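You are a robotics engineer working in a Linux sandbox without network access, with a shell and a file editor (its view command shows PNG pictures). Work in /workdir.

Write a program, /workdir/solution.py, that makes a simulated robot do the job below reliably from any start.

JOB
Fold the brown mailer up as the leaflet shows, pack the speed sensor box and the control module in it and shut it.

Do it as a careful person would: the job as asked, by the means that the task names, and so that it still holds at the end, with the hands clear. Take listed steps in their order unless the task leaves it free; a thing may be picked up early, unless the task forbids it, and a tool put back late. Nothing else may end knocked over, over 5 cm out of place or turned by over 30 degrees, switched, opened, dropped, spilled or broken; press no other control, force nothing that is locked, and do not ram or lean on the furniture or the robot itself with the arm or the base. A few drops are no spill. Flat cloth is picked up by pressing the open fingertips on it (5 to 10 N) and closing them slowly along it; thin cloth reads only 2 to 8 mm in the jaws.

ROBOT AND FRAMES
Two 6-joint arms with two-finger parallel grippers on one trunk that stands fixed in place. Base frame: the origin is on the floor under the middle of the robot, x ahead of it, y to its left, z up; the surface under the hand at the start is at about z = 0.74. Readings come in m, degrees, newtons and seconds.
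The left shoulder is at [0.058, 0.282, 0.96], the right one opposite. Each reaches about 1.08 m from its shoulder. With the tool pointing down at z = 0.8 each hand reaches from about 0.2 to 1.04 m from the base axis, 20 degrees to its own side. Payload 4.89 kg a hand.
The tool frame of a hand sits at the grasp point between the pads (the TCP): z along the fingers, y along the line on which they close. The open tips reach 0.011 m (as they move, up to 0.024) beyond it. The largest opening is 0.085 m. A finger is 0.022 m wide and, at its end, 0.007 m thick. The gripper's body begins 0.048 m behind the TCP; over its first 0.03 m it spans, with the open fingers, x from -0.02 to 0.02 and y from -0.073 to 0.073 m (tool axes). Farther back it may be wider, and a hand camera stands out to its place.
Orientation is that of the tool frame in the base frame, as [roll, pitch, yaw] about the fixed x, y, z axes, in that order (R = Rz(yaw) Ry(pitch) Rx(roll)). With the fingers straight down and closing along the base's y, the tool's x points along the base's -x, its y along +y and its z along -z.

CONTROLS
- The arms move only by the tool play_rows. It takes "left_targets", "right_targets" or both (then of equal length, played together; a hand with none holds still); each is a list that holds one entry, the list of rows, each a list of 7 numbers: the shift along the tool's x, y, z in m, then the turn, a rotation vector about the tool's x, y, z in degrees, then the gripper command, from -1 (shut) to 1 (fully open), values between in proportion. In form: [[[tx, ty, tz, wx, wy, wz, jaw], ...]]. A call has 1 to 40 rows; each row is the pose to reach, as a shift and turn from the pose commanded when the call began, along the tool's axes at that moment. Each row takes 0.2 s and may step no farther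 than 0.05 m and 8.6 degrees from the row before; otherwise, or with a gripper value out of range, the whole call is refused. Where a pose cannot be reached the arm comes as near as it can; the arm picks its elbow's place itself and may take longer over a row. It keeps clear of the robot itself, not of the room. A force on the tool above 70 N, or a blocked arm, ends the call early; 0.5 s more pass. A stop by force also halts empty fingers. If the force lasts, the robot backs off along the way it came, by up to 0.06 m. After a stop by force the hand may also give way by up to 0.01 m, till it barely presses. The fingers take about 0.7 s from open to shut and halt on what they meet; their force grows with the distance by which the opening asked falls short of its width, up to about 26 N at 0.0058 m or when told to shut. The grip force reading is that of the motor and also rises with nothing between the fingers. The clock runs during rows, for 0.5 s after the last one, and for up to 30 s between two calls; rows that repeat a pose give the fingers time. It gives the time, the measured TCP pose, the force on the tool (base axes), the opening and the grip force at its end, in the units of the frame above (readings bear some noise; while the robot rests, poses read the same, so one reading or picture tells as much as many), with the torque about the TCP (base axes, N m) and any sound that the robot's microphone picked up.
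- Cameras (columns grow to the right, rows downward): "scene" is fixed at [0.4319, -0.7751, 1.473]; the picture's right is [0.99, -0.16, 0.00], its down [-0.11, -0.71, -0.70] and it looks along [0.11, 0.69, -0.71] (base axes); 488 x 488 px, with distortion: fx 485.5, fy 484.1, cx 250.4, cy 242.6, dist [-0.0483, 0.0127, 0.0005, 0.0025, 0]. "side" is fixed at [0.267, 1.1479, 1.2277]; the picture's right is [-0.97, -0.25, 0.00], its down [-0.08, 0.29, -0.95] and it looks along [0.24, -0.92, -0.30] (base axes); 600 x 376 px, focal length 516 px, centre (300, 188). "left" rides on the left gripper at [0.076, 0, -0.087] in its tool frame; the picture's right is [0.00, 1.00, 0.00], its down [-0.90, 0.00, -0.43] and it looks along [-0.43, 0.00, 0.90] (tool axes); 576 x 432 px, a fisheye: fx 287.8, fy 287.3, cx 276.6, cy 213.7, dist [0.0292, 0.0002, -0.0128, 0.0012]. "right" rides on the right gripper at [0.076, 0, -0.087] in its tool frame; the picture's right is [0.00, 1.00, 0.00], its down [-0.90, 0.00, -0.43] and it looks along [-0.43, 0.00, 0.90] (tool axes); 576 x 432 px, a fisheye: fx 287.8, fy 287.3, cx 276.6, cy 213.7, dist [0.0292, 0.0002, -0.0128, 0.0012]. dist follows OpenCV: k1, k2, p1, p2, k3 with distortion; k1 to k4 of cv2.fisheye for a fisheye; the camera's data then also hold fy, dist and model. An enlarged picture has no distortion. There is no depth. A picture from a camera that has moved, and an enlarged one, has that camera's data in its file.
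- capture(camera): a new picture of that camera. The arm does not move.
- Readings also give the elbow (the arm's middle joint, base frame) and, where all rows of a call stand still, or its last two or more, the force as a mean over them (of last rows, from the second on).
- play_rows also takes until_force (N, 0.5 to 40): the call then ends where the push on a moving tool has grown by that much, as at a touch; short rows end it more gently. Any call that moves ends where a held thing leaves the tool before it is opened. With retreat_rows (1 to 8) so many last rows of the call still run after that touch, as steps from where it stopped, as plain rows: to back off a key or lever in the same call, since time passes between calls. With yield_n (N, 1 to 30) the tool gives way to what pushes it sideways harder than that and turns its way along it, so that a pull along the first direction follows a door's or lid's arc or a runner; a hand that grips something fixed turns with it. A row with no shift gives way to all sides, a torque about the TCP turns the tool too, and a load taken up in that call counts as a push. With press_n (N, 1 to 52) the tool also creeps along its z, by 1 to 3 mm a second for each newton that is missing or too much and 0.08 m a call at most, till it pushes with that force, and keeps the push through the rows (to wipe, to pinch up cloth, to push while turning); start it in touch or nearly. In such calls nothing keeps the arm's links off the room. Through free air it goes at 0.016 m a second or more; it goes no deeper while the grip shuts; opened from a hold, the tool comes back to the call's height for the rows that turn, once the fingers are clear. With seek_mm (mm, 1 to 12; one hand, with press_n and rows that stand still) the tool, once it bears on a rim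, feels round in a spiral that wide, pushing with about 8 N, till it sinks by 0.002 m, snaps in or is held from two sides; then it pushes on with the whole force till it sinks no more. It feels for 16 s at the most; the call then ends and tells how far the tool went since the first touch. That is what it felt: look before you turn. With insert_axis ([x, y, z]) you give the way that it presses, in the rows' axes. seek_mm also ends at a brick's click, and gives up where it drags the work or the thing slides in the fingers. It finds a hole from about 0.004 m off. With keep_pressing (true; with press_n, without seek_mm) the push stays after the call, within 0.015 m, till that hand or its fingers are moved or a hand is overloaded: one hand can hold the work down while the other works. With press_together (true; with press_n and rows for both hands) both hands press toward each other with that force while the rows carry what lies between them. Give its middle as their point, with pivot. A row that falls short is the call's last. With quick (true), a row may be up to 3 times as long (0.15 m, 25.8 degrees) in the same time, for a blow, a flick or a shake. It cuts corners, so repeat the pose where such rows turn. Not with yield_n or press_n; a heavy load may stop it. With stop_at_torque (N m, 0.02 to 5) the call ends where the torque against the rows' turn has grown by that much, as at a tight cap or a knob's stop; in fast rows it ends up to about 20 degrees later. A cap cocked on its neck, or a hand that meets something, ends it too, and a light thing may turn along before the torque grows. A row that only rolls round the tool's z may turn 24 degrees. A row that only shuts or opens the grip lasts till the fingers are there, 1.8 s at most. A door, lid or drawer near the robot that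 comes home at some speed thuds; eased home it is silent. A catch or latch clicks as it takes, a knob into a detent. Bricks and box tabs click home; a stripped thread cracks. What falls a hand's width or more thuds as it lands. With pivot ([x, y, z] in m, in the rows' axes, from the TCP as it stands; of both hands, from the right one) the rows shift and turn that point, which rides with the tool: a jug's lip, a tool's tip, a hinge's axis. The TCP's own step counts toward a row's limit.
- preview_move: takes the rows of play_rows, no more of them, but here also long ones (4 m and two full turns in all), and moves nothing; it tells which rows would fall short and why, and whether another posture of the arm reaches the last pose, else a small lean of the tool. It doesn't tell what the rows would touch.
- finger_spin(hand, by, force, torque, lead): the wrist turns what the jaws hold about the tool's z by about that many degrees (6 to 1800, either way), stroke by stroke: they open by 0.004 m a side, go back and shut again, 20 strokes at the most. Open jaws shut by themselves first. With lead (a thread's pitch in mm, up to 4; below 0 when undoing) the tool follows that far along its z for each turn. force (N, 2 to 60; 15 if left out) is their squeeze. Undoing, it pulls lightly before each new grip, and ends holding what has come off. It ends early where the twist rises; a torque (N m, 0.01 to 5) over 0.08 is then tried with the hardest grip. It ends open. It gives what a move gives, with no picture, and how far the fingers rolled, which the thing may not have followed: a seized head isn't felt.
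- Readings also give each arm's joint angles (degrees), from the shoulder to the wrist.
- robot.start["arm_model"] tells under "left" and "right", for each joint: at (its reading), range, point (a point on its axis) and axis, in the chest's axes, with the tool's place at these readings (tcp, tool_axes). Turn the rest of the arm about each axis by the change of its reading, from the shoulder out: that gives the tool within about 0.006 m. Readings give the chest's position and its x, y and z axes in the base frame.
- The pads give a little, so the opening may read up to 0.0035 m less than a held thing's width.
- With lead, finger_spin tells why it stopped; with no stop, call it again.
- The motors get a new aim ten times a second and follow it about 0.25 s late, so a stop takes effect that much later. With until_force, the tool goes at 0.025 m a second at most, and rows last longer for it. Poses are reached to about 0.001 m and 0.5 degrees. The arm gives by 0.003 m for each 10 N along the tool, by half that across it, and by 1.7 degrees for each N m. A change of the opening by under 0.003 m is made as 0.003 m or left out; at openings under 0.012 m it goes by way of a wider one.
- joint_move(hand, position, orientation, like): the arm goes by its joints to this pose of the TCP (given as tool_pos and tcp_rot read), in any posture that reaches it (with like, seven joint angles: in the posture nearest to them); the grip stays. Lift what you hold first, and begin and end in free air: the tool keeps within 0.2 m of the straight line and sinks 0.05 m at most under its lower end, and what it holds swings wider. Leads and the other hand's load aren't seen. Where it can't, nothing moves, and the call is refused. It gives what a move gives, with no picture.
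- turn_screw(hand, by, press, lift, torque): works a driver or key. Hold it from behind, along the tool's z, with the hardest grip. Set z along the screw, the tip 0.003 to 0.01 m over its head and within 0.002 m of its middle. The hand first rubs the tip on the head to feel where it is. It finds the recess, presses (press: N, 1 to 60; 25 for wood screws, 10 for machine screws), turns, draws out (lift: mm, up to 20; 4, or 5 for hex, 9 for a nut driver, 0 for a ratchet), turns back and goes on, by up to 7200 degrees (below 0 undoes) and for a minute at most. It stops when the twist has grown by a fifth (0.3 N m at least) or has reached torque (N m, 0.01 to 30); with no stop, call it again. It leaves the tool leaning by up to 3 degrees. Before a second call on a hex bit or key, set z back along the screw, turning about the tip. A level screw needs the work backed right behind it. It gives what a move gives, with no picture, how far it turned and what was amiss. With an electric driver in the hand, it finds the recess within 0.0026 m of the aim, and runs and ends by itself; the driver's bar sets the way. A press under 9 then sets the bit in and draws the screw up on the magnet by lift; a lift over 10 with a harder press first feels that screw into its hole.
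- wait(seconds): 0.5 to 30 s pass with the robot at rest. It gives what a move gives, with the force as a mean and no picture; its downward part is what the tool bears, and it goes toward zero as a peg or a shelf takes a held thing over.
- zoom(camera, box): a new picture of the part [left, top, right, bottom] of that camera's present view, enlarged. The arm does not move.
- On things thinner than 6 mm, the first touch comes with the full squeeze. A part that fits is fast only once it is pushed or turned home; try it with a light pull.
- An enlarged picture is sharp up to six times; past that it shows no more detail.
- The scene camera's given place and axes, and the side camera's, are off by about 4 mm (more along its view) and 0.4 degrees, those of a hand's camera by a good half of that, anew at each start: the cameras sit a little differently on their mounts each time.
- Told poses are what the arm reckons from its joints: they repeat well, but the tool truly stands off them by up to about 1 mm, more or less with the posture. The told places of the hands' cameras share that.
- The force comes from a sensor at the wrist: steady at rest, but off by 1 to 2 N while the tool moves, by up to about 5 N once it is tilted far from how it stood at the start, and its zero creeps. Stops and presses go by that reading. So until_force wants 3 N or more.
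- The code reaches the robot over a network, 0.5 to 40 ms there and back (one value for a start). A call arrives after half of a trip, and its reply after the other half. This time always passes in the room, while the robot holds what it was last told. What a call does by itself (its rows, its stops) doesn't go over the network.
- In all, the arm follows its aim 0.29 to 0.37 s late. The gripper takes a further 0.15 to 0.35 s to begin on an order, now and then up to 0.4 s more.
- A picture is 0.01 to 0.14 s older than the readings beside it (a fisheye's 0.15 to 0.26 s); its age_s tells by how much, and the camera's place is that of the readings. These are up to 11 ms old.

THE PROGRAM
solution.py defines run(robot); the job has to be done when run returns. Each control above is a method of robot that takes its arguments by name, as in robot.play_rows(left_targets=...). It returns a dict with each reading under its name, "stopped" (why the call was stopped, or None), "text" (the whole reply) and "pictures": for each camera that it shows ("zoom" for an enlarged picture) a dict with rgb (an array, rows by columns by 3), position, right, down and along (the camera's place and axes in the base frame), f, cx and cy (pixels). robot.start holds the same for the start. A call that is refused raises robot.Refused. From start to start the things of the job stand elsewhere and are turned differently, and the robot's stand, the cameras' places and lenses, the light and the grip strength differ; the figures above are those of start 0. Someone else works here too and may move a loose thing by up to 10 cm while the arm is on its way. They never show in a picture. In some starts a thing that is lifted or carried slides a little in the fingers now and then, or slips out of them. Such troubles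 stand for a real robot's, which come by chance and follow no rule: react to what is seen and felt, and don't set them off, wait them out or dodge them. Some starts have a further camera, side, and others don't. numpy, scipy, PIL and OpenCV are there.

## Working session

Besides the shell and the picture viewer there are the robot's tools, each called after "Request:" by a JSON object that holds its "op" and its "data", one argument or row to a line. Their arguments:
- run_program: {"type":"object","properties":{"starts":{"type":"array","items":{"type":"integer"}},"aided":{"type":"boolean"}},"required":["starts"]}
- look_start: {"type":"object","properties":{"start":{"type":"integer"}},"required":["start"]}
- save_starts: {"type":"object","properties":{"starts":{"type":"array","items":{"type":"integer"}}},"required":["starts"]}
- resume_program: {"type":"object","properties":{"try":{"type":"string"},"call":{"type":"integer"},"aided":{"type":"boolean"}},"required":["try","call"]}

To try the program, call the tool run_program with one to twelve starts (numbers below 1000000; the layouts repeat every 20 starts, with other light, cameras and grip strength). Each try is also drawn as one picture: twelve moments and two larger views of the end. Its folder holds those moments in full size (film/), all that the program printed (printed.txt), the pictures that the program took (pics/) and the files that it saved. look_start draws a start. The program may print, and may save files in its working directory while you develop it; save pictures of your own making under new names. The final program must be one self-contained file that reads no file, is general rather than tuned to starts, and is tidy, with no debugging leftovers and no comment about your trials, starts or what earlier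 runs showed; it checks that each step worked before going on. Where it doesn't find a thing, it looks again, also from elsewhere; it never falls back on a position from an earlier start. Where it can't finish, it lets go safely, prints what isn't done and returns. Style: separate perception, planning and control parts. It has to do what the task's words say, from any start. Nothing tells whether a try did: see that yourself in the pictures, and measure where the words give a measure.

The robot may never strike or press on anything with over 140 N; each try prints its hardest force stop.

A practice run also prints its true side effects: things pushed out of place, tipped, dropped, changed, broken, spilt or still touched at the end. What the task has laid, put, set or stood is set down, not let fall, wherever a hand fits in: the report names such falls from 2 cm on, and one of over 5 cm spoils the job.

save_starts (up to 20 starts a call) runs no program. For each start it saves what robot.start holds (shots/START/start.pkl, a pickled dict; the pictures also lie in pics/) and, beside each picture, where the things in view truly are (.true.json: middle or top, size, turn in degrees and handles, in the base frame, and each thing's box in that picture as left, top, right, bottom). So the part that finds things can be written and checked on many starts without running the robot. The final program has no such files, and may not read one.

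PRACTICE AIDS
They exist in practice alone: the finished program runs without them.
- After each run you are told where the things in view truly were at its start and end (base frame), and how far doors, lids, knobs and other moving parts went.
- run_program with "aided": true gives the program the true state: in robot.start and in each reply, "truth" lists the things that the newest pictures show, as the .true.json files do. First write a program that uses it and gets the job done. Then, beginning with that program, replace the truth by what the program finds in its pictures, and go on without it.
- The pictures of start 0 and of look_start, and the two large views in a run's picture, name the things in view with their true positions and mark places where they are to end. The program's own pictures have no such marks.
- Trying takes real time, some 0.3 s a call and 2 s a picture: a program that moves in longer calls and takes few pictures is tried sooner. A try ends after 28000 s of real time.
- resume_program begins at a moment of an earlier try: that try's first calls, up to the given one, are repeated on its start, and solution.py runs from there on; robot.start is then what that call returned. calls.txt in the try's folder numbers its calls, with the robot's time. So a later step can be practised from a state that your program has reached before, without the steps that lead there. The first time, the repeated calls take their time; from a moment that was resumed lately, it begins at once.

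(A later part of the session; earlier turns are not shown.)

```bash
cd /workdir; cat src/dbg.py; cat m.py; ls runs | tail -30
```

```text
# ---- dev only
import pickle, time
np.set_printoptions(precision=1,suppress=True,linewidth=200)
TRUTH={}; LOG=[]; NAMES={'tuck flap':'tuck','left wall top':'left top','right wall top':'right top','left lid wing':'left wing','right lid wing':'right wing'}
_print=print; _LOGF=open('log.txt','w')
def print(*a):
    t=' '.join(map(str,a)); _LOGF.write(t+'\n'); _LOGF.flush()
    if not t.startswith(' ') and not t[0].isdigit(): _print(t[:200])
def short(n): return n.replace('left ','L').replace('right ','R').replace('front ear','fe').replace('back ear','be')
class Spy:
    def __init__(s,robot): s.r=robot; s.start=robot.start; s.Refused=robot.Refused; s.n=0; s.t=0; s.maxf=0; s.trail=[]
    def __getattr__(s,k):
        def call(**a):
            r=getattr(s.r,k)(**a); s.n+=1
            for t in r.get('truth') or []:
                n=t['name'].replace('brown mailer ',''); n=NAMES.get(n,n); TRUTH[n[:-5] if n.endswith(' wall') else n]=dict(t,n=s.n)
            if k=='play_rows':
                extra=[l for l in r['text'].split('\n') if not l.startswith(('t: ','left','right','chest','stops so far'))]
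                if extra: print(f'   [{s.n}] NOTE',' '.join(extra)[:160])
                s.t=r['t']; s.maxf=max(s.maxf,*(np.linalg.norm(r[h+'_wrist_force']) for h in HANDS))
                s.trail.append((s.n,r['t'],{h:(r[h+'_tool_pos'],r[h+'_tcp_rot'],r[h+'_gripper_width'],r[h+'_wrist_force']) for h in HANDS}))
            return r
        return call
def true_frame(n0):
    P=[];Q=[]
    for k,q in(('brown mailer',(0,0)),('left outer',(-88,0)),('right outer',(88,0)),('back',(0,51.5)),('front',(0,-51.5))):
        if k in TRUTH and TRUTH[k]['n']>n0: P.append(TRUTH[k].get('pivot',TRUTH[k]['centre'])[:2]); Q.append(q)
    if len(P)<2: return None
    P=1000*np.array(P)@[1,1j]; Q=np.array(Q)@[1,1j]; r=((P-P.mean())*np.conj(Q-Q.mean())).sum(); r/=abs(r); o=P.mean()-r*Q.mean()
    return Frame([o.real,o.imag,740],np.degrees(np.angle(r)))
class DJob(Job):
    def report(s,tag,names=(),mis=True):
        spy=s.arms.robot; f=s.mailer.frame; t=true_frame(spy.n-2); o=f'  [{spy.n}] {tag} at {s.station.from_base(f.origin)[:2]} {wrapped(f.yaw-s.station.yaw):.1f} '+(f'mis {misfit(s.mailer,s.views):.3f}' if mis else '')
        if t: o+=f' err {t.from_base(f.origin)[:2]} {wrapped(f.yaw-t.yaw):.1f}'
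        for n in PANELS:
            tr=TRUTH.get(n,{}); fresh=tr.get('n',-9)>spy.n-2; a=s.mailer.angles.get(n,0)
            if n in names or (fresh and abs(tr.get('now',a)-a)>(8 if n[-3:] in('top','ner','ear','ing') else 5)): o+=f" {short(n)}={a:.0f}"+(f"/{tr['now']:.0f}" if fresh else '')+('' if n in names else '!')
        print(o)
    def look(s,expected=None):
        names=list(s.unsettled); pre=dict(mailer=(s.mailer.frame.origin,s.mailer.frame.yaw,dict(s.mailer.angles)),expected=expected,unsettled=dict(s.unsettled),mounts={h:m.copy() for h,m in s.arms.mounts.items()})
        try: return super().look(expected)
        finally:
            s.report('look',names); LOG.append(dict(pre,n=s.arms.robot.n,truth=dict(TRUTH),poses={h:tuple(s.arms.sensed(h)) for h in HANDS}))
    def confirm(s,hand):
        v=s.arms.view(OTHER[hand.name]); m=misfit(s.mailer,[v])
        if m>s.doubt+.012: print(f'  [{s.arms.robot.n}] confirm {m:.3f}')
        expect(m<s.doubt+0.04,'the mailer has been moved')
    def pinch_front(s,name,station):
        h=super().pinch_front(name,station); s.report('pinch',['back'],False); return h
    def survey(s):
        super().survey(); s.report(f'edge {s.edge}')
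    def calibrate(s):
        super().calibrate(); s.views=[s.arms.view(h) for h in HANDS]; s.report('cal '+' '.join(str(m*[1,1,1,10,10,10]) for m in s.arms.mounts.values()))
    def agenda(s):
        return super().agenda()[FIRST:LAST]
    def attempt(s,what,how,*a):
        spy=s.arms.robot; spy.maxf=0; k=[x[0] for x in Job.agenda(s)].index(what)
        st=dict(station=s.station and (s.station.origin.tolist(),float(s.station.yaw)),doubt=float(s.doubt),k=k,n=spy.n,edge=s.edge,height=s.height,mailer=s.mailer and (s.mailer.frame.origin.tolist(),float(s.mailer.frame.yaw),{a:float(b) for a,b in s.mailer.angles.items()}),
                places={i.name:p and (p.origin.tolist(),float(p.yaw)) for i,p in s.places.items()},packed=[i.name for i in s.packed],mounts={h:m.tolist() for h,m in s.arms.mounts.items()},
                aims={h:(p.at.tolist(),p.axes.tolist(),float(p.gap)) for h,p in s.arms.aims.items()})
        STATES[k]=st
        try: return super().attempt(what,how,*a)
        finally:
            print(f'{k} {what[:22]} t={spy.t:.0f} F={spy.maxf:.0f}'); pickle.dump(dict(states=STATES,log=LOG,trail=spy.trail),open('dbg.pkl','wb'))
STATES={}
def run(robot):
    spy=Spy(robot); j=DJob(spy); st=RESUME
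    if st:
        spy.n=st['n']; j.edge=st['edge']; j.height=st['height']; j.station=Frame(*st['station']) if 'station' in st else station_at_edge(j.edge,j.height); j.doubt=st.get('doubt',.005); j.mailer=Mailer(Frame(*st['mailer'][:2]),st['mailer'][2])
        by={i.name:i for i in ITEMS}; j.places={by[n]:p and Frame(*p) for n,p in st['places'].items()}; j.packed=[by[n] for n in st['packed']]
        for h in HANDS: j.arms.mounts[h][:]=st['mounts'][h]; j.arms.aims[h]=Pose(np.array(st['aims'][h][0]),np.array(st['aims'][h][1]),st['aims'][h][2])
    j.run()
#!/usr/bin/env python3
"""./m.py [final | LAST | RUN STEP [LAST]]  -> solution.py"""
import sys,glob,pickle,py_compile,os
os.chdir('/workdir'); a=sys.argv[1:]
s=''.join(open(f'src/{f}.py').read() for f in('head','see','plan','ctrl','job'))
if a!=['final']:
    st=None; first=0; last=None
    if len(a)==1: last=int(a[0])
    if len(a)>=2:
        r,_,n=a[0].partition('_'); d=glob.glob(f'runs/{int(r):03d}_start{n or "*"}')[0]; first=int(a[1]); st=pickle.load(open(d+'/dbg.pkl','rb'))['states'][first]; last=int(a[2]) if len(a)>2 else None
        print('resume',d.split('/')[1],'call',st['n'])
    s+=open('src/dbg.py').read()+f'FIRST,LAST,RESUME={first},{last},{st!r}\n'
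    if os.path.exists('src/extra.py'): s+=open('src/extra.py').read()
open('solution.py','w').write(s); py_compile.compile('solution.py',doraise=True)
035_start0
036_start1
036_start11
036_start3
037_start1
037_start11
038_start1
039_start1
040_start11
040_start19
040_start3
040_start6
041_start3
042_start3
043_start11
043_start19
043_start3
043_start6
044_start3
045_start3
046_start0
046_start10
046_start2
046_start4
046_start5
046_start7
046_start8
046_start9
047_start9
048_start9
```

```bash
cd /workdir; cat runs/046_start10/log.txt; echo; cat runs/046_start9/log.txt; echo; cat runs/048_start9/log.txt | head -60; cat dev/trail.py; cat dev/dry.py; cat dev/kin.py
```

```text
  [6] edge 265.0 at [ 30.9 140.3] -25.1 mis 0.007 err [-0.1  0.7] 0.2
0 find the mailer and th t=5 F=3
   [12] NOTE stopped in row 2 (left hand): the held thing left the tool; the commanded pose is now the measured one
Trouble while trying to lay the blank straight at the table's edge: it slipped from the fingers.
  [18] look at [ 31.5 140.3] -25.2 mis 0.004 err [0.3 0.9] 0.0
   [54] NOTE stopped in row 16 (right hand): the force on the tool passed its limit at 70 N (the readings are from after the stop); the commanded pose is now the measured on
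Trouble while trying to lay the blank straight at the table's edge: a move ended early (stopped in row 16 (right hand): the force on the tool passed its limit at 70 N (the readings are from after the stop); the commanded pose is now the measured one).
  [63] look at [22.8 10.5] -19.2 mis 0.003 err [0.8 1.2] -0.3
   [76] NOTE stopped in row 7 (right hand): the force on the tool passed its limit at 82 N (the readings are from after the stop); the commanded pose is now the measured one
Trouble while trying to lay the blank straight at the table's edge: a move ended early (stopped in row 7 (right hand): the force on the tool passed its limit at 82 N (the readings are from after the stop); the commanded pose is now the measured one).
1 lay the blank straight t=127 F=12
Not done: lay the blank straight at the table's edge; measure the cameras against the blank; raise the tuck flap off the table; raise the right inner wall off the table; raise the left inner wall off the table; raise the lid off the table; fold the front wall up; fold the back wall up; fold the right ears in; fold the left ears in; roll the left side wall and lock its tab; roll the right side wall and lock its tab; bend the lid back; pack the speed sensor box; pack the control module; fold the wings and the tuck flap; shut the lid.

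  [6] edge 313.0 at [-42.3 152.7] -39.4 mis 0.004 err [-0.8  0.1] -0.3
0 find the mailer and th t=4 F=2
  [48] look at [-15.1 -10.7] -7.1 mis 0.003 err [-0.6 -1.1] -0.3
  [64] look at [-0.6  0.2] -0.7 mis 0.004 err [-0.3 -1.4] -0.4
1 lay the blank straight t=99 F=13
  [78] cal [ 1.  -1.   0.9 -2.3 -0.8  1.1] [-0.4 -1.2  1.6 -0.3 -1.   2.3] at [-0.8  1.3] -0.8 mis 0.003 err [-0.5 -0.3] -0.5
2 measure the cameras ag t=118 F=2
  [96] look at [-0.7  1.1] -0.8 mis 0.003 err [-0.4 -0.6] -0.5 tuck=12
Trouble while trying to raise the tuck flap off the table: the flap stayed down.
  [99] look at [-0.8  1.2] -0.8 mis 0.003 err [-0.5 -0.5] -0.5
  [117] look at [-1.1  0.2] -1.0 mis 0.003 err [-0.7 -0.7] -0.4 tuck=13
Trouble while trying to raise the tuck flap off the table: the flap stayed down.
  [120] look at [-1.2  0.2] -1.0 mis 0.003 err [-0.8 -0.7] -0.4
  [138] look at [-1.2 -0.2] -1.0 mis 0.003 err [-0.6 -0.4] -0.4 tuck=13
Trouble while trying to raise the tuck flap off the table: the flap stayed down.
3 raise the tuck flap of t=224 F=27
Not done: raise the tuck flap off the table; raise the right inner wall off the table; raise the left inner wall off the table; raise the lid off the table; fold the front wall up; fold the back wall up; fold the right ears in; fold the left ears in; roll the left side wall and lock its tab; roll the right side wall and lock its tab; bend the lid back; pack the speed sensor box; pack the control module; fold the wings and the tuck flap; shut the lid.

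3 raise the tuck flap of t=165 F=28
Not done: raise the tuck flap off the table.
import pickle,sys,glob,numpy as np
np.set_printoptions(precision=1,suppress=True,linewidth=200)
d=pickle.load(open(f'/workdir/runs/{int(sys.argv[1]):03d}_start{sys.argv[2]}/dbg.pkl','rb')); a,b=int(sys.argv[3]),int(sys.argv[4]); hs=sys.argv[5:] or ['left','right']
for n,t,H in d['trail']:
    if a<=n<=b: print(n,round(t,1),*[f"| {h[0]} {np.array(H[h][0])*1000-[0,0,740]} w={H[h][2]*1000:.1f} F={np.array(H[h][3])}" for h in hs])
exec(open('/workdir/dev/kin.py').read())
ROWS=[]; CUR={}
class FArms(Arms):
    def __init__(s,aims): s.aims=dict(aims); s.clicks=0; s.mounts={}; s.flying=False
    def sensed(s,h): return s.aims[h]
    def force(s,h): return vec(0,0,0)
    def play(s,batch,options):
        for i in range(len(next(iter(batch.values())))):
            for h in batch: s.aims[h]=batch[h][i]
            ROWS.append((CUR['k'],s.flying,dict(s.aims),list(batch),CUR['job'].mailer.frame,dict(CUR['job'].mailer.angles)))
    def fly(s,*a,**k):
        s.flying=True; super().fly(*a,**k); s.flying=False
def fpress(s,pose,force): s.move(shifted(pose,dz=8),step=15); s.move(pose); return 0
def fclose(s,gap=0): s.move(opened(s.aim,gap)); return gap+5 if gap else 3
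Hand.press=fpress; Hand.close=fclose
def find_item(item,views,near,*a): return CUR['job'].places[item]
Arms.view=lambda s,h:None
fit_folds=lambda m,v,s:m
misfit=lambda m,v:0
class FJob(Job):
    def look(s,expected=None):
        s.mailer=Mailer(s.mailer.frame,{**s.mailer.angles,**(expected or {})}); s.stand(watch_pose()); return s.mailer.angles
    def confirm(s,*a): pass
    def place_blank(s,slack=1): pass
    def calibrate(s):
        for p in (*calibration_poses(),watch_pose()): s.stand(p)
def dry(edge,du=0,dv=0,yaw=0,items=((140,385,0),(140,-385,90)),steps_=None,card=False,leaf=420):
    ROWS.clear(); j=FJob.__new__(FJob); CUR['job']=j; j.height=740; j.edge=edge; j.station=station_at_edge(edge,740)
    j.mailer=Mailer(Frame(j.station.to_base(vec(du,dv,0)),-90+yaw),{}); j.unsettled={}; j.doubt=0; j.packed=[]; j.views=[]
    j.places={i:Frame(vec(edge+x,y,758),a) for i,(x,y,a) in zip(ITEMS,items)}
    j.arms=FArms({h:Hand(None,h,j.station,h=='left').to_base(watch_pose()) for h in HANDS}); S=j.agenda()
    for k,(what,how,*a) in enumerate(S):
        if k<2: continue
        CUR['k']=k
        try: how(*a)
        except Trouble as t: print('T',k,t)
    Q={h:joints(h,ROWS[0][2][h])[0] for h in HANDS}; W={}; C={h:caps(h,Q[h]) for h in HANDS}
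    def rec(k,key,d,lim):
        if d<lim and d<W.setdefault(k,{}).get(key,1e9): W[k][key]=d
    for n,(k,fl,aims,moved,fr,ang) in enumerate(ROWS):
        f='~' if fl else ''
        for h in moved:
            p=aims[h]; Q[h],e=ik(h,p.at/1000,p.axes,Q[h]); q=Q[h]; C[h]=caps(h,q)
            if steps_ and k not in steps_: continue
            if e>1e-3: rec(k,f+h[0]+'.IK',-e*1000,0); Q[h][2]=20; continue
            rec(k,f+h[0]+'.elbow',q[2],22); rec(k,f+h[0]+'.elbowmax',164-q[2],5); rec(k,f+h[0]+'.j6',175-abs(q[5]),12); rec(k,f+h[0]+'.j5',min(abs(q[4]),170-abs(q[4])),15)
            P=C[h][1]; rec(k,f+h[0]+'.near',np.hypot(*(P[3]-P[0])[:2])+max(0,P[3][2]-1080),180)
            for nm,(a,b,r) in C[h][0].items():
                Sg=segpts(a,b); rec(k,f+f'{h[0]}.{nm}|table',Sg[:,2].min()-740-r,15)
                rec(k,f+f'{h[0]}.{nm}|leaf',np.where(Sg[:,2]<1020+r,(edge+leaf-Sg[:,0])*.808+(Sg[:,2]-740)*.589,1e3).min()-r,25)
                if nm!='upper': rec(k,f+f'{h[0]}.{nm}|beam',np.hypot(np.maximum(Sg[:,0]-170,0),np.maximum(Sg[:,2]-800,0)).min()-r,30)
            B=handpts(int(round(p.gap)))[0][::6]@p.axes.T+p.at
            rec(k,f+h[0]+'.hand|beam',np.hypot(np.maximum(B[:,0]-170,0),np.maximum(B[:,2]-800,0)).min(),25)
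            rec(k,f+h[0]+'.hand|leaf',np.where(B[:,2]<1020,(edge+leaf-B[:,0])*.808+(B[:,2]-740)*.589,1e3).min(),25)
            if card and fl:
                for (a,b),d in card_clear(Hand(None,h,fr,False).from_base(p),fold(ang),14).items(): rec(k,f'~{h[0]}.{a}|{sh(b)}',d,14)
        if steps_ and k not in steps_: continue
        for n1,(a,b,ra) in C['left'][0].items():
            for n2,(c,d,rb) in C['right'][0].items():
                if n1[0]=='w' and n2[0]=='w': rec(k,f+f'l.{n1}|r.{n2}',np.linalg.norm(segpts(a,b,6)[:,None]-segpts(c,d,6),axis=-1).min()-ra-rb,30)
        if card and np.linalg.norm(aims['left'].at-aims['right'].at)<260:
            X={h:handpts(int(round(aims[h].gap)))[0][::3]@aims[h].axes.T+aims[h].at for h in HANDS}
            rec(k,f+'l|r',cKDTree(X['left']).query(X['right'],distance_upper_bound=30)[0].min(),25)
    print(f'edge {edge} du {du} dv {dv} yaw {yaw} rows {len(ROWS)}')
    for k,w in W.items():
        if w: print('  ',k,S[k][0][:24],' '.join(f'{a}:{d:.0f}' for a,d in w.items()))
if __name__=='__main__':
    for a in sys.argv[1:]: eval(f'dry({a})')
import sys,pickle,numpy as np
S={}
exec(''.join(open(f'/workdir/src/{f}.py').read() for f in('head','see','plan','ctrl','job')),globals())
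np.set_printoptions(precision=1,suppress=True,linewidth=200)
AM=pickle.load(open('/workdir/shots/0/start.pkl','rb'))['arm_model']; J=[0,1,3,4,5,6]
def fk(h,q):
    m=AM[h]; R=np.eye(3); t=vec(0,0,.96); pts=[];axs=[]
    for j,a in zip(J,q):
        p=np.array(m['point'][j]); ax=np.array(m['axis'][j]); pts.append(R@p+t); axs.append(R@ax)
        Q=rotation(*ax*(a-m['at'][j])); t=t+R@(p-Q@p); R=R@Q
    return R@np.array(m['tcp'])+t,R@np.array(m['tool_axes']).T,np.array(pts),np.array(axs)
def ik(h,p,R,q):
    q=np.array(q,float)
    for i in range(100):
        c,Q,P,X=fk(h,q); e=np.r_[p-c,Rotation.from_matrix(R@Q.T).as_rotvec()*.3]
        if np.linalg.norm(e)<1e-4: break
        Jm=np.vstack([np.cross(X,c-P).T,X.T*.3]); d=np.linalg.solve(Jm.T@Jm+1e-4*np.eye(6),Jm.T@e); q+=np.degrees(d)*min(1,.2/np.abs(d).max())
    return q,np.linalg.norm(e)
def joints(h,pose):
    """joints reached by the program's own way of turning from the start pose"""
    q=np.array(AM[h]['at'])[J]; c,Q,_,_=fk(h,q); a=np.r_[c*1000,leans_of(Q,h)]; b=np.r_[pose.at,leans_of(pose.axes,h)]
    for r in np.linspace(a,b,12): q,e=ik(h,r[:3]/1000,attitude(*r[3:]),q)
    return q,e*1000
import functools
from scipy.spatial import cKDTree
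A=vec
def unit(v): return v/np.linalg.norm(v)
def boxpts(c,h,R=np.eye(3),st=3.):
    ax=[np.linspace(-a,a,max(2,int(2*a/st)+2)) for a in h]; G=np.stack(np.meshgrid(*ax,indexing='ij'),-1).reshape(-1,3)
    G=G[(np.abs(np.abs(G)-np.array(h))<1e-6).any(1)]; return G@R.T+c
def link(a,b,hx,hw):
    d=A(0,b[0]-a[0],b[1]-a[1]); L=np.linalg.norm(d); d/=L
    return boxpts(A(0,(a[0]+b[0])/2,(a[1]+b[1])/2),(hx,hw,L/2+hw*.7),np.column_stack([A(1,0,0),np.cross(d,A(1,0,0)),d]))
@functools.lru_cache(None)
def handpts(g):
    e=tip_reach(g); h=g/2; P={}
    pad=boxpts(A(0,h+3.5,e-18.75),(11,3.5,18.75),st=2); q=np.stack([np.abs(pad[:,0])-6.5,pad[:,2]-(e-4.5)],1); pad=pad[~((q>0).all(1)&(np.linalg.norm(q,axis=1)>4.5))]
    pb=(np.interp(g,[0,46,85],[56.5,64,66]),np.interp(g,[0,46,85],[-63,-74,-88]))
    f={'pad':pad,'fback':boxpts(A(0,h+9.75,e-22),(7,2.75,15),st=2),'knuckle':np.vstack([link((h+7,e-43),(h+25.5,e-48.5),14.5,6)]),
       'coupler':np.vstack([link((h+25.5,e-48.5),pb,16,6.5),link(pb,(30,-82),6,6)]),'link':link((h+7,e-45),(12.7,-76),18,6)}
    for k,v in f.items(): P[k+'+']=v; P[k+'-']=v*A(1,-1,1)
    P['palm']=np.vstack([boxpts(A(0,0,-58),(15,24,10)),boxpts(A(0,0,-86),(15,42,18))])
    P['body']=np.array([(39*cos(a),39*sin(a),z) for a in range(0,360,6) for z in range(-200,-102,4)]+[(r*cos(a),r*sin(a),-103) for a in range(0,360,10) for r in(20,28,34)])
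    P['cam']=np.vstack([boxpts(A(82,0,-99),(13.5,13,13.5),rotation(0,-25,0)),boxpts(A(56,0,-114),(20,5,4),rotation(0,-27,0))])
    P['block']=boxpts(A(-42,0,-102),(12,20,19))
    names=np.concatenate([[k]*len(v) for k,v in P.items()]); return np.vstack(list(P.values()))[::2],names[::2]
def caps(h,q):
    c,Q,P,X=fk(h,q); w=c-.242*Q[:,2]; ax=unit(P[0]-P[1])
    return {k:(a*1000,b*1000,r) for k,(a,b,r) in {'upper':(P[1],P[2]-ax*.131,58),'elbow':(P[2]-ax*.15,P[2]+ax*.02,60),'fore':(P[2],P[3],45),'w1':(P[3]+ax*.02,P[4],45),
            'w2':(P[4]+unit(P[4]-w)*.02,w,42),'w3':(w-Q[:,2]*.02,w+Q[:,2]*.06,42)}.items()},P*1000
def segpts(a,b,n=10): return a+(b-a)*np.linspace(0,1,n)[:,None]
def polysd(poly,P):
    a=np.array(poly,float); b=np.roll(a,-1,0); d=b-a; r=P[:,None]-a; t=np.clip((r*d).sum(-1)/(d*d).sum(-1),0,1); dist=np.linalg.norm(r-t[...,None]*d,axis=-1).min(1)
    c=((a[:,1]>P[:,None,1])!=(b[:,1]>P[:,None,1]))&(P[:,None,0]<a[:,0]+(P[:,None,1]-a[:,1])*d[:,0]/np.where(d[:,1]==0,1e-9,d[:,1]))
    return np.where(c.sum(1)%2==1,-dist,dist)
def card_clear(pose,F,lim=10):
    """{(part,panel): clearance} of a hand pose in the mailer frame"""
    pts,nm=handpts(int(round(np.clip(pose.gap,0,85)))); X=pts@pose.axes.T+pose.at; out={}
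    k=X[:,2].argmin()
    if X[k,2]<lim: out[nm[k].rstrip('+-'),'table']=X[k,2]
    if X[k,2]>280: return out
    for n,(T,t) in F.items():
        L=(X-t)@T; o=np.array(PANELS[n][3]); near=(np.abs(L[:,2])<lim+2)&(L[:,:2]>o.min(0)-lim).all(1)&(L[:,:2]<o.max(0)+lim).all(1)
        if near.any():
            sd=polysd(o,L[near,:2]); dz=np.abs(L[near,2])-1.5
            d=np.where((sd<0)&(dz<0),sd,np.hypot(np.maximum(sd,0),np.maximum(dz,0)))
            for part in set(nm[near][d<lim]): key=part.rstrip('+-'),n; out[key]=min(out.get(key,99),d[nm[near]==part].min())
    return out
def sh(n): return n.replace('left ','L').replace('right ','R').replace('front ear','fe').replace('back ear','be')
def path_clear(items,lim=8,skip=(),tag=''):
    """items: (label,pose,angles)"""
    w={}
    for lab,p,a in items:
        for k,d in card_clear(p,fold(a),lim).items():
            if k[0] in('pad','fback') and k[1] in skip: continue
            if d<w.get(k,(99,))[0]: w[k]=d,lab
    if tag is not None: print(tag,' '.join(f'{a}|{sh(b)}:{d:.0f}@{l:.0f}' for (a,b),(d,l) in sorted(w.items(),key=lambda x:x[1][0])))
    return min([d for d,_ in w.values()]+[lim])
```

```bash
cd /workdir; python3 dev/trail.py 46 10 1 90 | cut -c1-220; cat runs/046_start10/calls.txt | head -100 | cut -c1-200
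```

```text
1 2.5 | l [525.7 220.  257.6] w=85.0 F=[ 0.1 -0.4  2.5] | r [ 526.2 -219.9  257.2] w=85.0 F=[ 0.8 -0.1  0.1]
4 4.8 | l [575.8 220.7 283.3] w=85.0 F=[-0.9  0.3  0.1] | r [ 576.3 -219.9  283.2] w=85.0 F=[ 0.  -0.2 -0.1]
7 17.9 | l [450.5 225.8 137.1] w=85.0 F=[-0.3  0.4  0.9] | r [ 576.3 -220.1  283.2] w=85.0 F=[-0.2  0.  -0.4]
9 19.5 | l [449.5 228.8  62.9] w=72.2 F=[-0.2 -0.1  0.8] | r [ 576.3 -220.   283.2] w=85.0 F=[-0.2  0.  -0.3]
10 21.6 | l [449.2 229.   27.9] w=72.2 F=[-0.2  0.1  0.6] | r [ 576.3 -220.   283.2] w=85.0 F=[-0.5  0.2 -0.4]
11 24.0 | l [449.1 229.1  28. ] w=45.6 F=[-0.2  0.6  0.4] | r [ 576.3 -220.   283.2] w=85.0 F=[-0.2  0.1 -0.3]
12 25.9 | l [449.2 228.9  40.3] w=41.3 F=[-0.5  0.8  0.4] | r [ 576.3 -220.   283.2] w=85.0 F=[-0.5 -0.3 -0.3]
13 27.4 | l [449.2 228.9  40.3] w=53.0 F=[-0.6  0.6 -0.3] | r [ 576.3 -220.   283.1] w=85.0 F=[ 0.1 -0.1 -0.5]
14 28.9 | l [449.5 229.   60.6] w=53.0 F=[-0.2  0.2 -0.6] | r [ 576.3 -220.   283.1] w=85.0 F=[-0.3  0.2 -0.3]
15 30.2 | l [448.9 229.1 120.5] w=53.0 F=[-0.2  0.8 -0.1] | r [ 576.3 -219.9  283.1] w=85.0 F=[-0.4  0.2 -0.3]
16 34.5 | l [454.1 210.1 276.2] w=85.0 F=[2.8 3.3 1. ] | r [ 455.1 -210.2  276.7] w=85.0 F=[-0.7  0.8  0.4]
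19 38.8 | l [449.5 228.2 137.3] w=85.0 F=[-0.6  0.2  0.9] | r [ 455.  -210.3  276.7] w=85.0 F=[-0.5  1.   0.2]
21 40.4 | l [448.9 228.6  62.5] w=72.2 F=[-0.1  0.2  1.1] | r [ 455.1 -210.3  276.7] w=85.0 F=[-0.6  0.6 -0.1]
22 42.5 | l [448.8 228.6  27.4] w=72.2 F=[-0.6  0.1  0.2] | r [ 455.1 -210.3  276.7] w=85.0 F=[-0.2  0.9  0. ]
23 44.2 | l [448.7 228.6  27.4] w=45.6 F=[-0.3 -0.2  0.2] | r [ 455.1 -210.3  276.7] w=85.0 F=[-0.6  0.7  0.1]
24 45.3 | l [448.4 228.6  39.3] w=45.6 F=[ 0.  -0.1 -1. ] | r [ 455.1 -210.3  276.7] w=85.0 F=[-0.6  0.6  0.2]
25 47.8 | l [405.  385.3  39.1] w=45.6 F=[-0.3 -0.4 -0.5] | r [ 455.  -210.2  276.7] w=85.0 F=[-0.5  0.5  0. ]
26 49.1 | l [405.5 385.5  27.4] w=45.6 F=[-0.1  0.1  0.2] | r [ 455.1 -210.3  276.7] w=85.0 F=[-0.5  0.4  0.2]
27 50.6 | l [405.5 385.5  27.4] w=72.2 F=[-0.1  0.   0.8] | r [ 455.1 -210.3  276.7] w=85.0 F=[-0.8  0.9 -0.1]
28 52.1 | l [404.8 385.  137.8] w=85.0 F=[-0.2  0.   0.6] | r [ 455.  -210.2  276.7] w=85.0 F=[-0.6  0.4  0.1]
30 54.0 | l [404.9 385.2 270. ] w=85.0 F=[-0.1  0.3 -0.7] | r [ 455.  -210.2  276.7] w=85.0 F=[-0.5  0.8 -0.3]
31 57.4 | l [405.  385.3 269.9] w=85.0 F=[-0.2  0.2 -0.3] | r [ 406.1 -289.4  137.2] w=85.0 F=[-0.2  0.3  0.4]
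33 58.9 | l [405.1 385.2 269.8] w=85.0 F=[ 0.6 -0.3 -0.3] | r [ 403.8 -289.9   61.7] w=76.0 F=[ 0.4 -0.3  0.2]
34 61.0 | l [405.1 385.2 269.9] w=85.0 F=[ 0.4 -0.3 -0.3] | r [ 403.6 -289.8   27.1] w=76.0 F=[0.3 0.1 0.3]
35 63.4 | l [405.1 385.2 269.9] w=85.0 F=[ 0.3 -0.3 -0.3] | r [ 403.6 -289.8   27.1] w=49.9 F=[-0.9  0.3  3.5]
36 64.5 | l [405.1 385.2 269.8] w=85.0 F=[ 0.3 -0.3 -0.3] | r [ 403.6 -290.    38.4] w=49.9 F=[-0.2 -0.2 -1.6]
37 66.6 | l [405.1 385.2 269.9] w=85.0 F=[ 0.5 -0.2 -0.3] | r [ 486.3 -386.3   39.6] w=49.9 F=[-0.3  0.1 -1.4]
38 67.9 | l [405.1 385.2 269.9] w=85.0 F=[ 0.5 -0.3 -0.5] | r [ 486.  -386.4   27.2] w=49.9 F=[ 0.   0.3 -1.1]
39 69.6 | l [405.  385.2 269.9] w=85.0 F=[ 0.4 -0.3 -0.3] | r [ 486.  -386.4   27.2] w=76.4 F=[-0.2  0.4  0. ]
40 71.1 | l [405.  385.2 269.8] w=85.0 F=[ 0.6  0.  -0.4] | r [ 485.7 -386.1  137.4] w=85.0 F=[ 0.   0.4 -0.9]
42 73.0 | l [405.  385.2 269.9] w=85.0 F=[ 0.6 -0.5 -0.3] | r [ 485.9 -385.6  270. ] w=85.0 F=[-0.1  0.  -0.5]
43 76.7 | l [453.9 209.7 276.7] w=85.0 F=[2.4 3.8 0.5] | r [ 454.8 -208.9  276.7] w=85.0 F=[-0.6  0.7  0. ]
44 79.8 | l [534.9  59.3  78.1] w=0.0 F=[1.4 1.9 1.3] | r [ 455.  -208.8  276.6] w=85.0 F=[-0.6  0.7 -0.3]
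46 81.2 | l [535.2  59.3  36.8] w=0.0 F=[1.9 2.2 1. ] | r [ 455.  -208.7  276.6] w=85.0 F=[-0.3  0.7  0.1]
47 83.1 | l [535.1  59.2  26.7] w=0.0 F=[1.7 1.7 2.5] | r [ 455.  -208.7  276.6] w=85.0 F=[-0.1  0.5  0. ]
48 84.2 | l [534.9  59.6  26. ] w=0.0 F=[0.4 2.1 8.4] | r [ 454.9 -208.7  276.6] w=85.0 F=[-0.8  0.6 -0.1]
49 85.1 | l [534.9  59.6  25.8] w=0.0 F=[-0.3  2.2 10.9] | r [ 454.8 -208.7  276.6] w=85.0 F=[-0.6  0.8  0.1]
50 87.8 | l [534.9  59.6  25.8] w=0.0 F=[-0.4  2.1 11. ] | r [ 481.2 -138.9   76.8] w=0.0 F=[-0.7  0.6  0.4]
51 89.1 | l [534.9  59.6  25.8] w=0.0 F=[ 0.   2.1 10.6] | r [ 481.3 -138.8   35.8] w=0.0 F=[-0.1  0.8  0.4]
52 91.0 | l [535.   59.6  25.8] w=0.0 F=[-0.3  2.2 10.7] | r [ 481.6 -138.4   26.3] w=0.0 F=[0.3 1.  2.8]
53 92.1 | l [535.   59.6  25.8] w=0.0 F=[ 0.1  2.3 10.7] | r [ 481.5 -138.5   25.5] w=0.0 F=[-2.1  0.3 10.1]
54 95.7 | l [384.9  73.4  27.1] w=0.0 F=[1.3 1.9 1.5] | r [ 363.9 -120.7   27.2] w=10.5 F=[0.1 0.3 3.1]
55 97.2 | l [384.9  73.   27.3] w=12.5 F=[1.2 1.9 3.3] | r [ 363.6 -120.9   26.7] w=0.0 F=[-0.4  1.6  1.4]
56 98.7 | l [385.1  80.2  44.9] w=12.1 F=[1.2 1.4 0.5] | r [ 363.6 -121.1   26.8] w=0.0 F=[-1.   0.7  1.7]
57 100.0 | l [383.7 103.4  99.9] w=12.1 F=[ 1.9  2.1 -0.2] | r [ 363.6 -121.1   26.8] w=0.0 F=[-0.7  0.7  1.8]
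58 101.5 | l [383.8 103.2 100. ] w=12.1 F=[1.7 2.1 0.1] | r [ 363.7 -121.5   27.1] w=12.5 F=[-1.1 -0.3  3.7]
59 103.0 | l [383.8 103.3 100. ] w=12.1 F=[2.  2.3 0.1] | r [ 364.1 -128.6   44.4] w=12.1 F=[-0.6  0.9 -0.3]
60 104.3 | l [383.7 103.2 100. ] w=12.1 F=[1.9 2.3 0.1] | r [ 363.9 -150.3  100.9] w=12.1 F=[-0.4  0.5 -0.2]
61 107.0 | l [454.6 210.1 276.1] w=84.6 F=[2.2 2.9 1.7] | r [ 454.9 -208.7  276.1] w=85.0 F=[-0.4  0.7  0.1]
64 108.8 | l [454.4 209.9 276.1] w=84.6 F=[2.2 3.  1.4] | r [ 454.8 -208.7  276.1] w=85.0 F=[-0.5  0.8  0.3]
65 111.7 | l [400.   71.4  76.9] w=0.0 F=[1.5 1.7 0.8] | r [ 454.8 -208.9  276.1] w=85.0 F=[-0.8  0.9  0.1]
67 113.1 | l [400.2  71.2  35.2] w=0.0 F=[1.6 1.6 0.5] | r [ 454.9 -208.8  276.1] w=85.0 F=[-0.9  0.9  0. ]
68 115.0 | l [400.2  71.3  26.3] w=0.0 F=[0.4 2.4 5.4] | r [ 454.7 -208.8  276.1] w=85.0 F=[-0.6  1.   0.3]
69 115.9 | l [400.2  71.3  25.9] w=0.0 F=[-0.2  2.6  8.2] | r [ 454.7 -208.8  276.1] w=85.0 F=[-1.1  0.8 -0.1]
70 116.8 | l [400.1  71.3  25.8] w=0.0 F=[-0.9  3.1 10.9] | r [ 454.6 -208.8  276.2] w=85.0 F=[-0.7  0.6  0.2]
71 119.7 | l [400.1  71.2  25.8] w=0.0 F=[-1.   2.9 11.8] | r [ 358.3 -129.8   77. ] w=0.0 F=[-0.3  0.6  0.2]
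72 121.0 | l [400.1  71.2  25.8] w=0.0 F=[-0.5  2.9 11.4] | r [ 358.3 -129.6   35.1] w=0.0 F=[-0.3  0.6  0.3]
73 122.9 | l [400.1  71.2  25.8] w=0.0 F=[-0.6  2.7 11. ] | r [ 358.9 -129.5   25.9] w=0.0 F=[-0.8  0.7  5. ]
74 123.8 | l [400.1  71.2  25.8] w=0.0 F=[-0.4  2.8 11. ] | r [ 358.9 -129.5   25.6] w=0.0 F=[-1.   0.5  8. ]
75 124.7 | l [400.1  71.2  25.8] w=0.0 F=[-0.2  2.7 10.6] | r [ 358.9 -129.5   25.4] w=0.0 F=[-1.5  0.4 11.7]
76 126.6 | l [383.2  86.8  26.7] w=0.0 F=[0.5 2.1 3.3] | r [ 379.7 -106.2   27.1] w=6.2 F=[-0.2  0.3 -0.1]
1 2.5 s play_rows
2 2.6 s capture
3 2.6 s capture
4 4.8 s play_rows
5 4.8 s capture
6 4.8 s capture
7 17.9 s play_rows
8 18.0 s capture
9 19.5 s play_rows
10 21.6 s play_rows
11 24.0 s play_rows
12 25.9 s play_rows
13 27.4 s play_rows
14 28.9 s play_rows
15 30.2 s play_rows
16 34.5 s play_rows
17 34.5 s capture
18 34.6 s capture
19 38.8 s play_rows
20 38.9 s capture
21 40.4 s play_rows
22 42.5 s play_rows
23 44.2 s play_rows
24 45.3 s play_rows
25 47.8 s play_rows
26 49.1 s play_rows
27 50.6 s play_rows
28 52.1 s play_rows
29 52.1 s capture
30 54.0 s play_rows
31 57.4 s play_rows
32 57.4 s capture
33 58.9 s play_rows
34 61.0 s play_rows
35 63.4 s play_rows
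36 64.5 s play_rows
37 66.6 s play_rows
38 67.9 s play_rows
39 69.6 s play_rows
40 71.1 s play_rows
41 71.1 s capture
42 73.0 s play_rows
43 76.7 s play_rows
44 79.8 s play_rows
45 79.9 s capture
46 81.2 s play_rows
47 83.1 s play_rows
48 84.2 s play_rows
49 85.1 s play_rows
50 87.8 s play_rows
51 89.1 s play_rows
52 91.0 s play_rows
53 92.1 s play_rows
54 95.7 s play_rows
55 97.2 s play_rows
56 98.7 s play_rows
57 100.0 s play_rows
58 101.5 s play_rows
59 103.0 s play_rows
60 104.3 s play_rows
61 107.0 s play_rows
62 107.0 s capture
63 107.1 s capture
64 108.8 s play_rows
65 111.7 s play_rows
66 111.8 s capture
67 113.1 s play_rows
68 115.0 s play_rows
69 115.9 s play_rows
70 116.8 s play_rows
71 119.7 s play_rows
72 121.0 s play_rows
73 122.9 s play_rows
74 123.8 s play_rows
75 124.7 s play_rows
76 126.6 s play_rows
77 128.1 s play_rows
78 129.6 s play_rows
79 130.9 s play_rows
80 132.4 s play_rows
81 133.9 s play_rows
82 135.2 s play_rows
```

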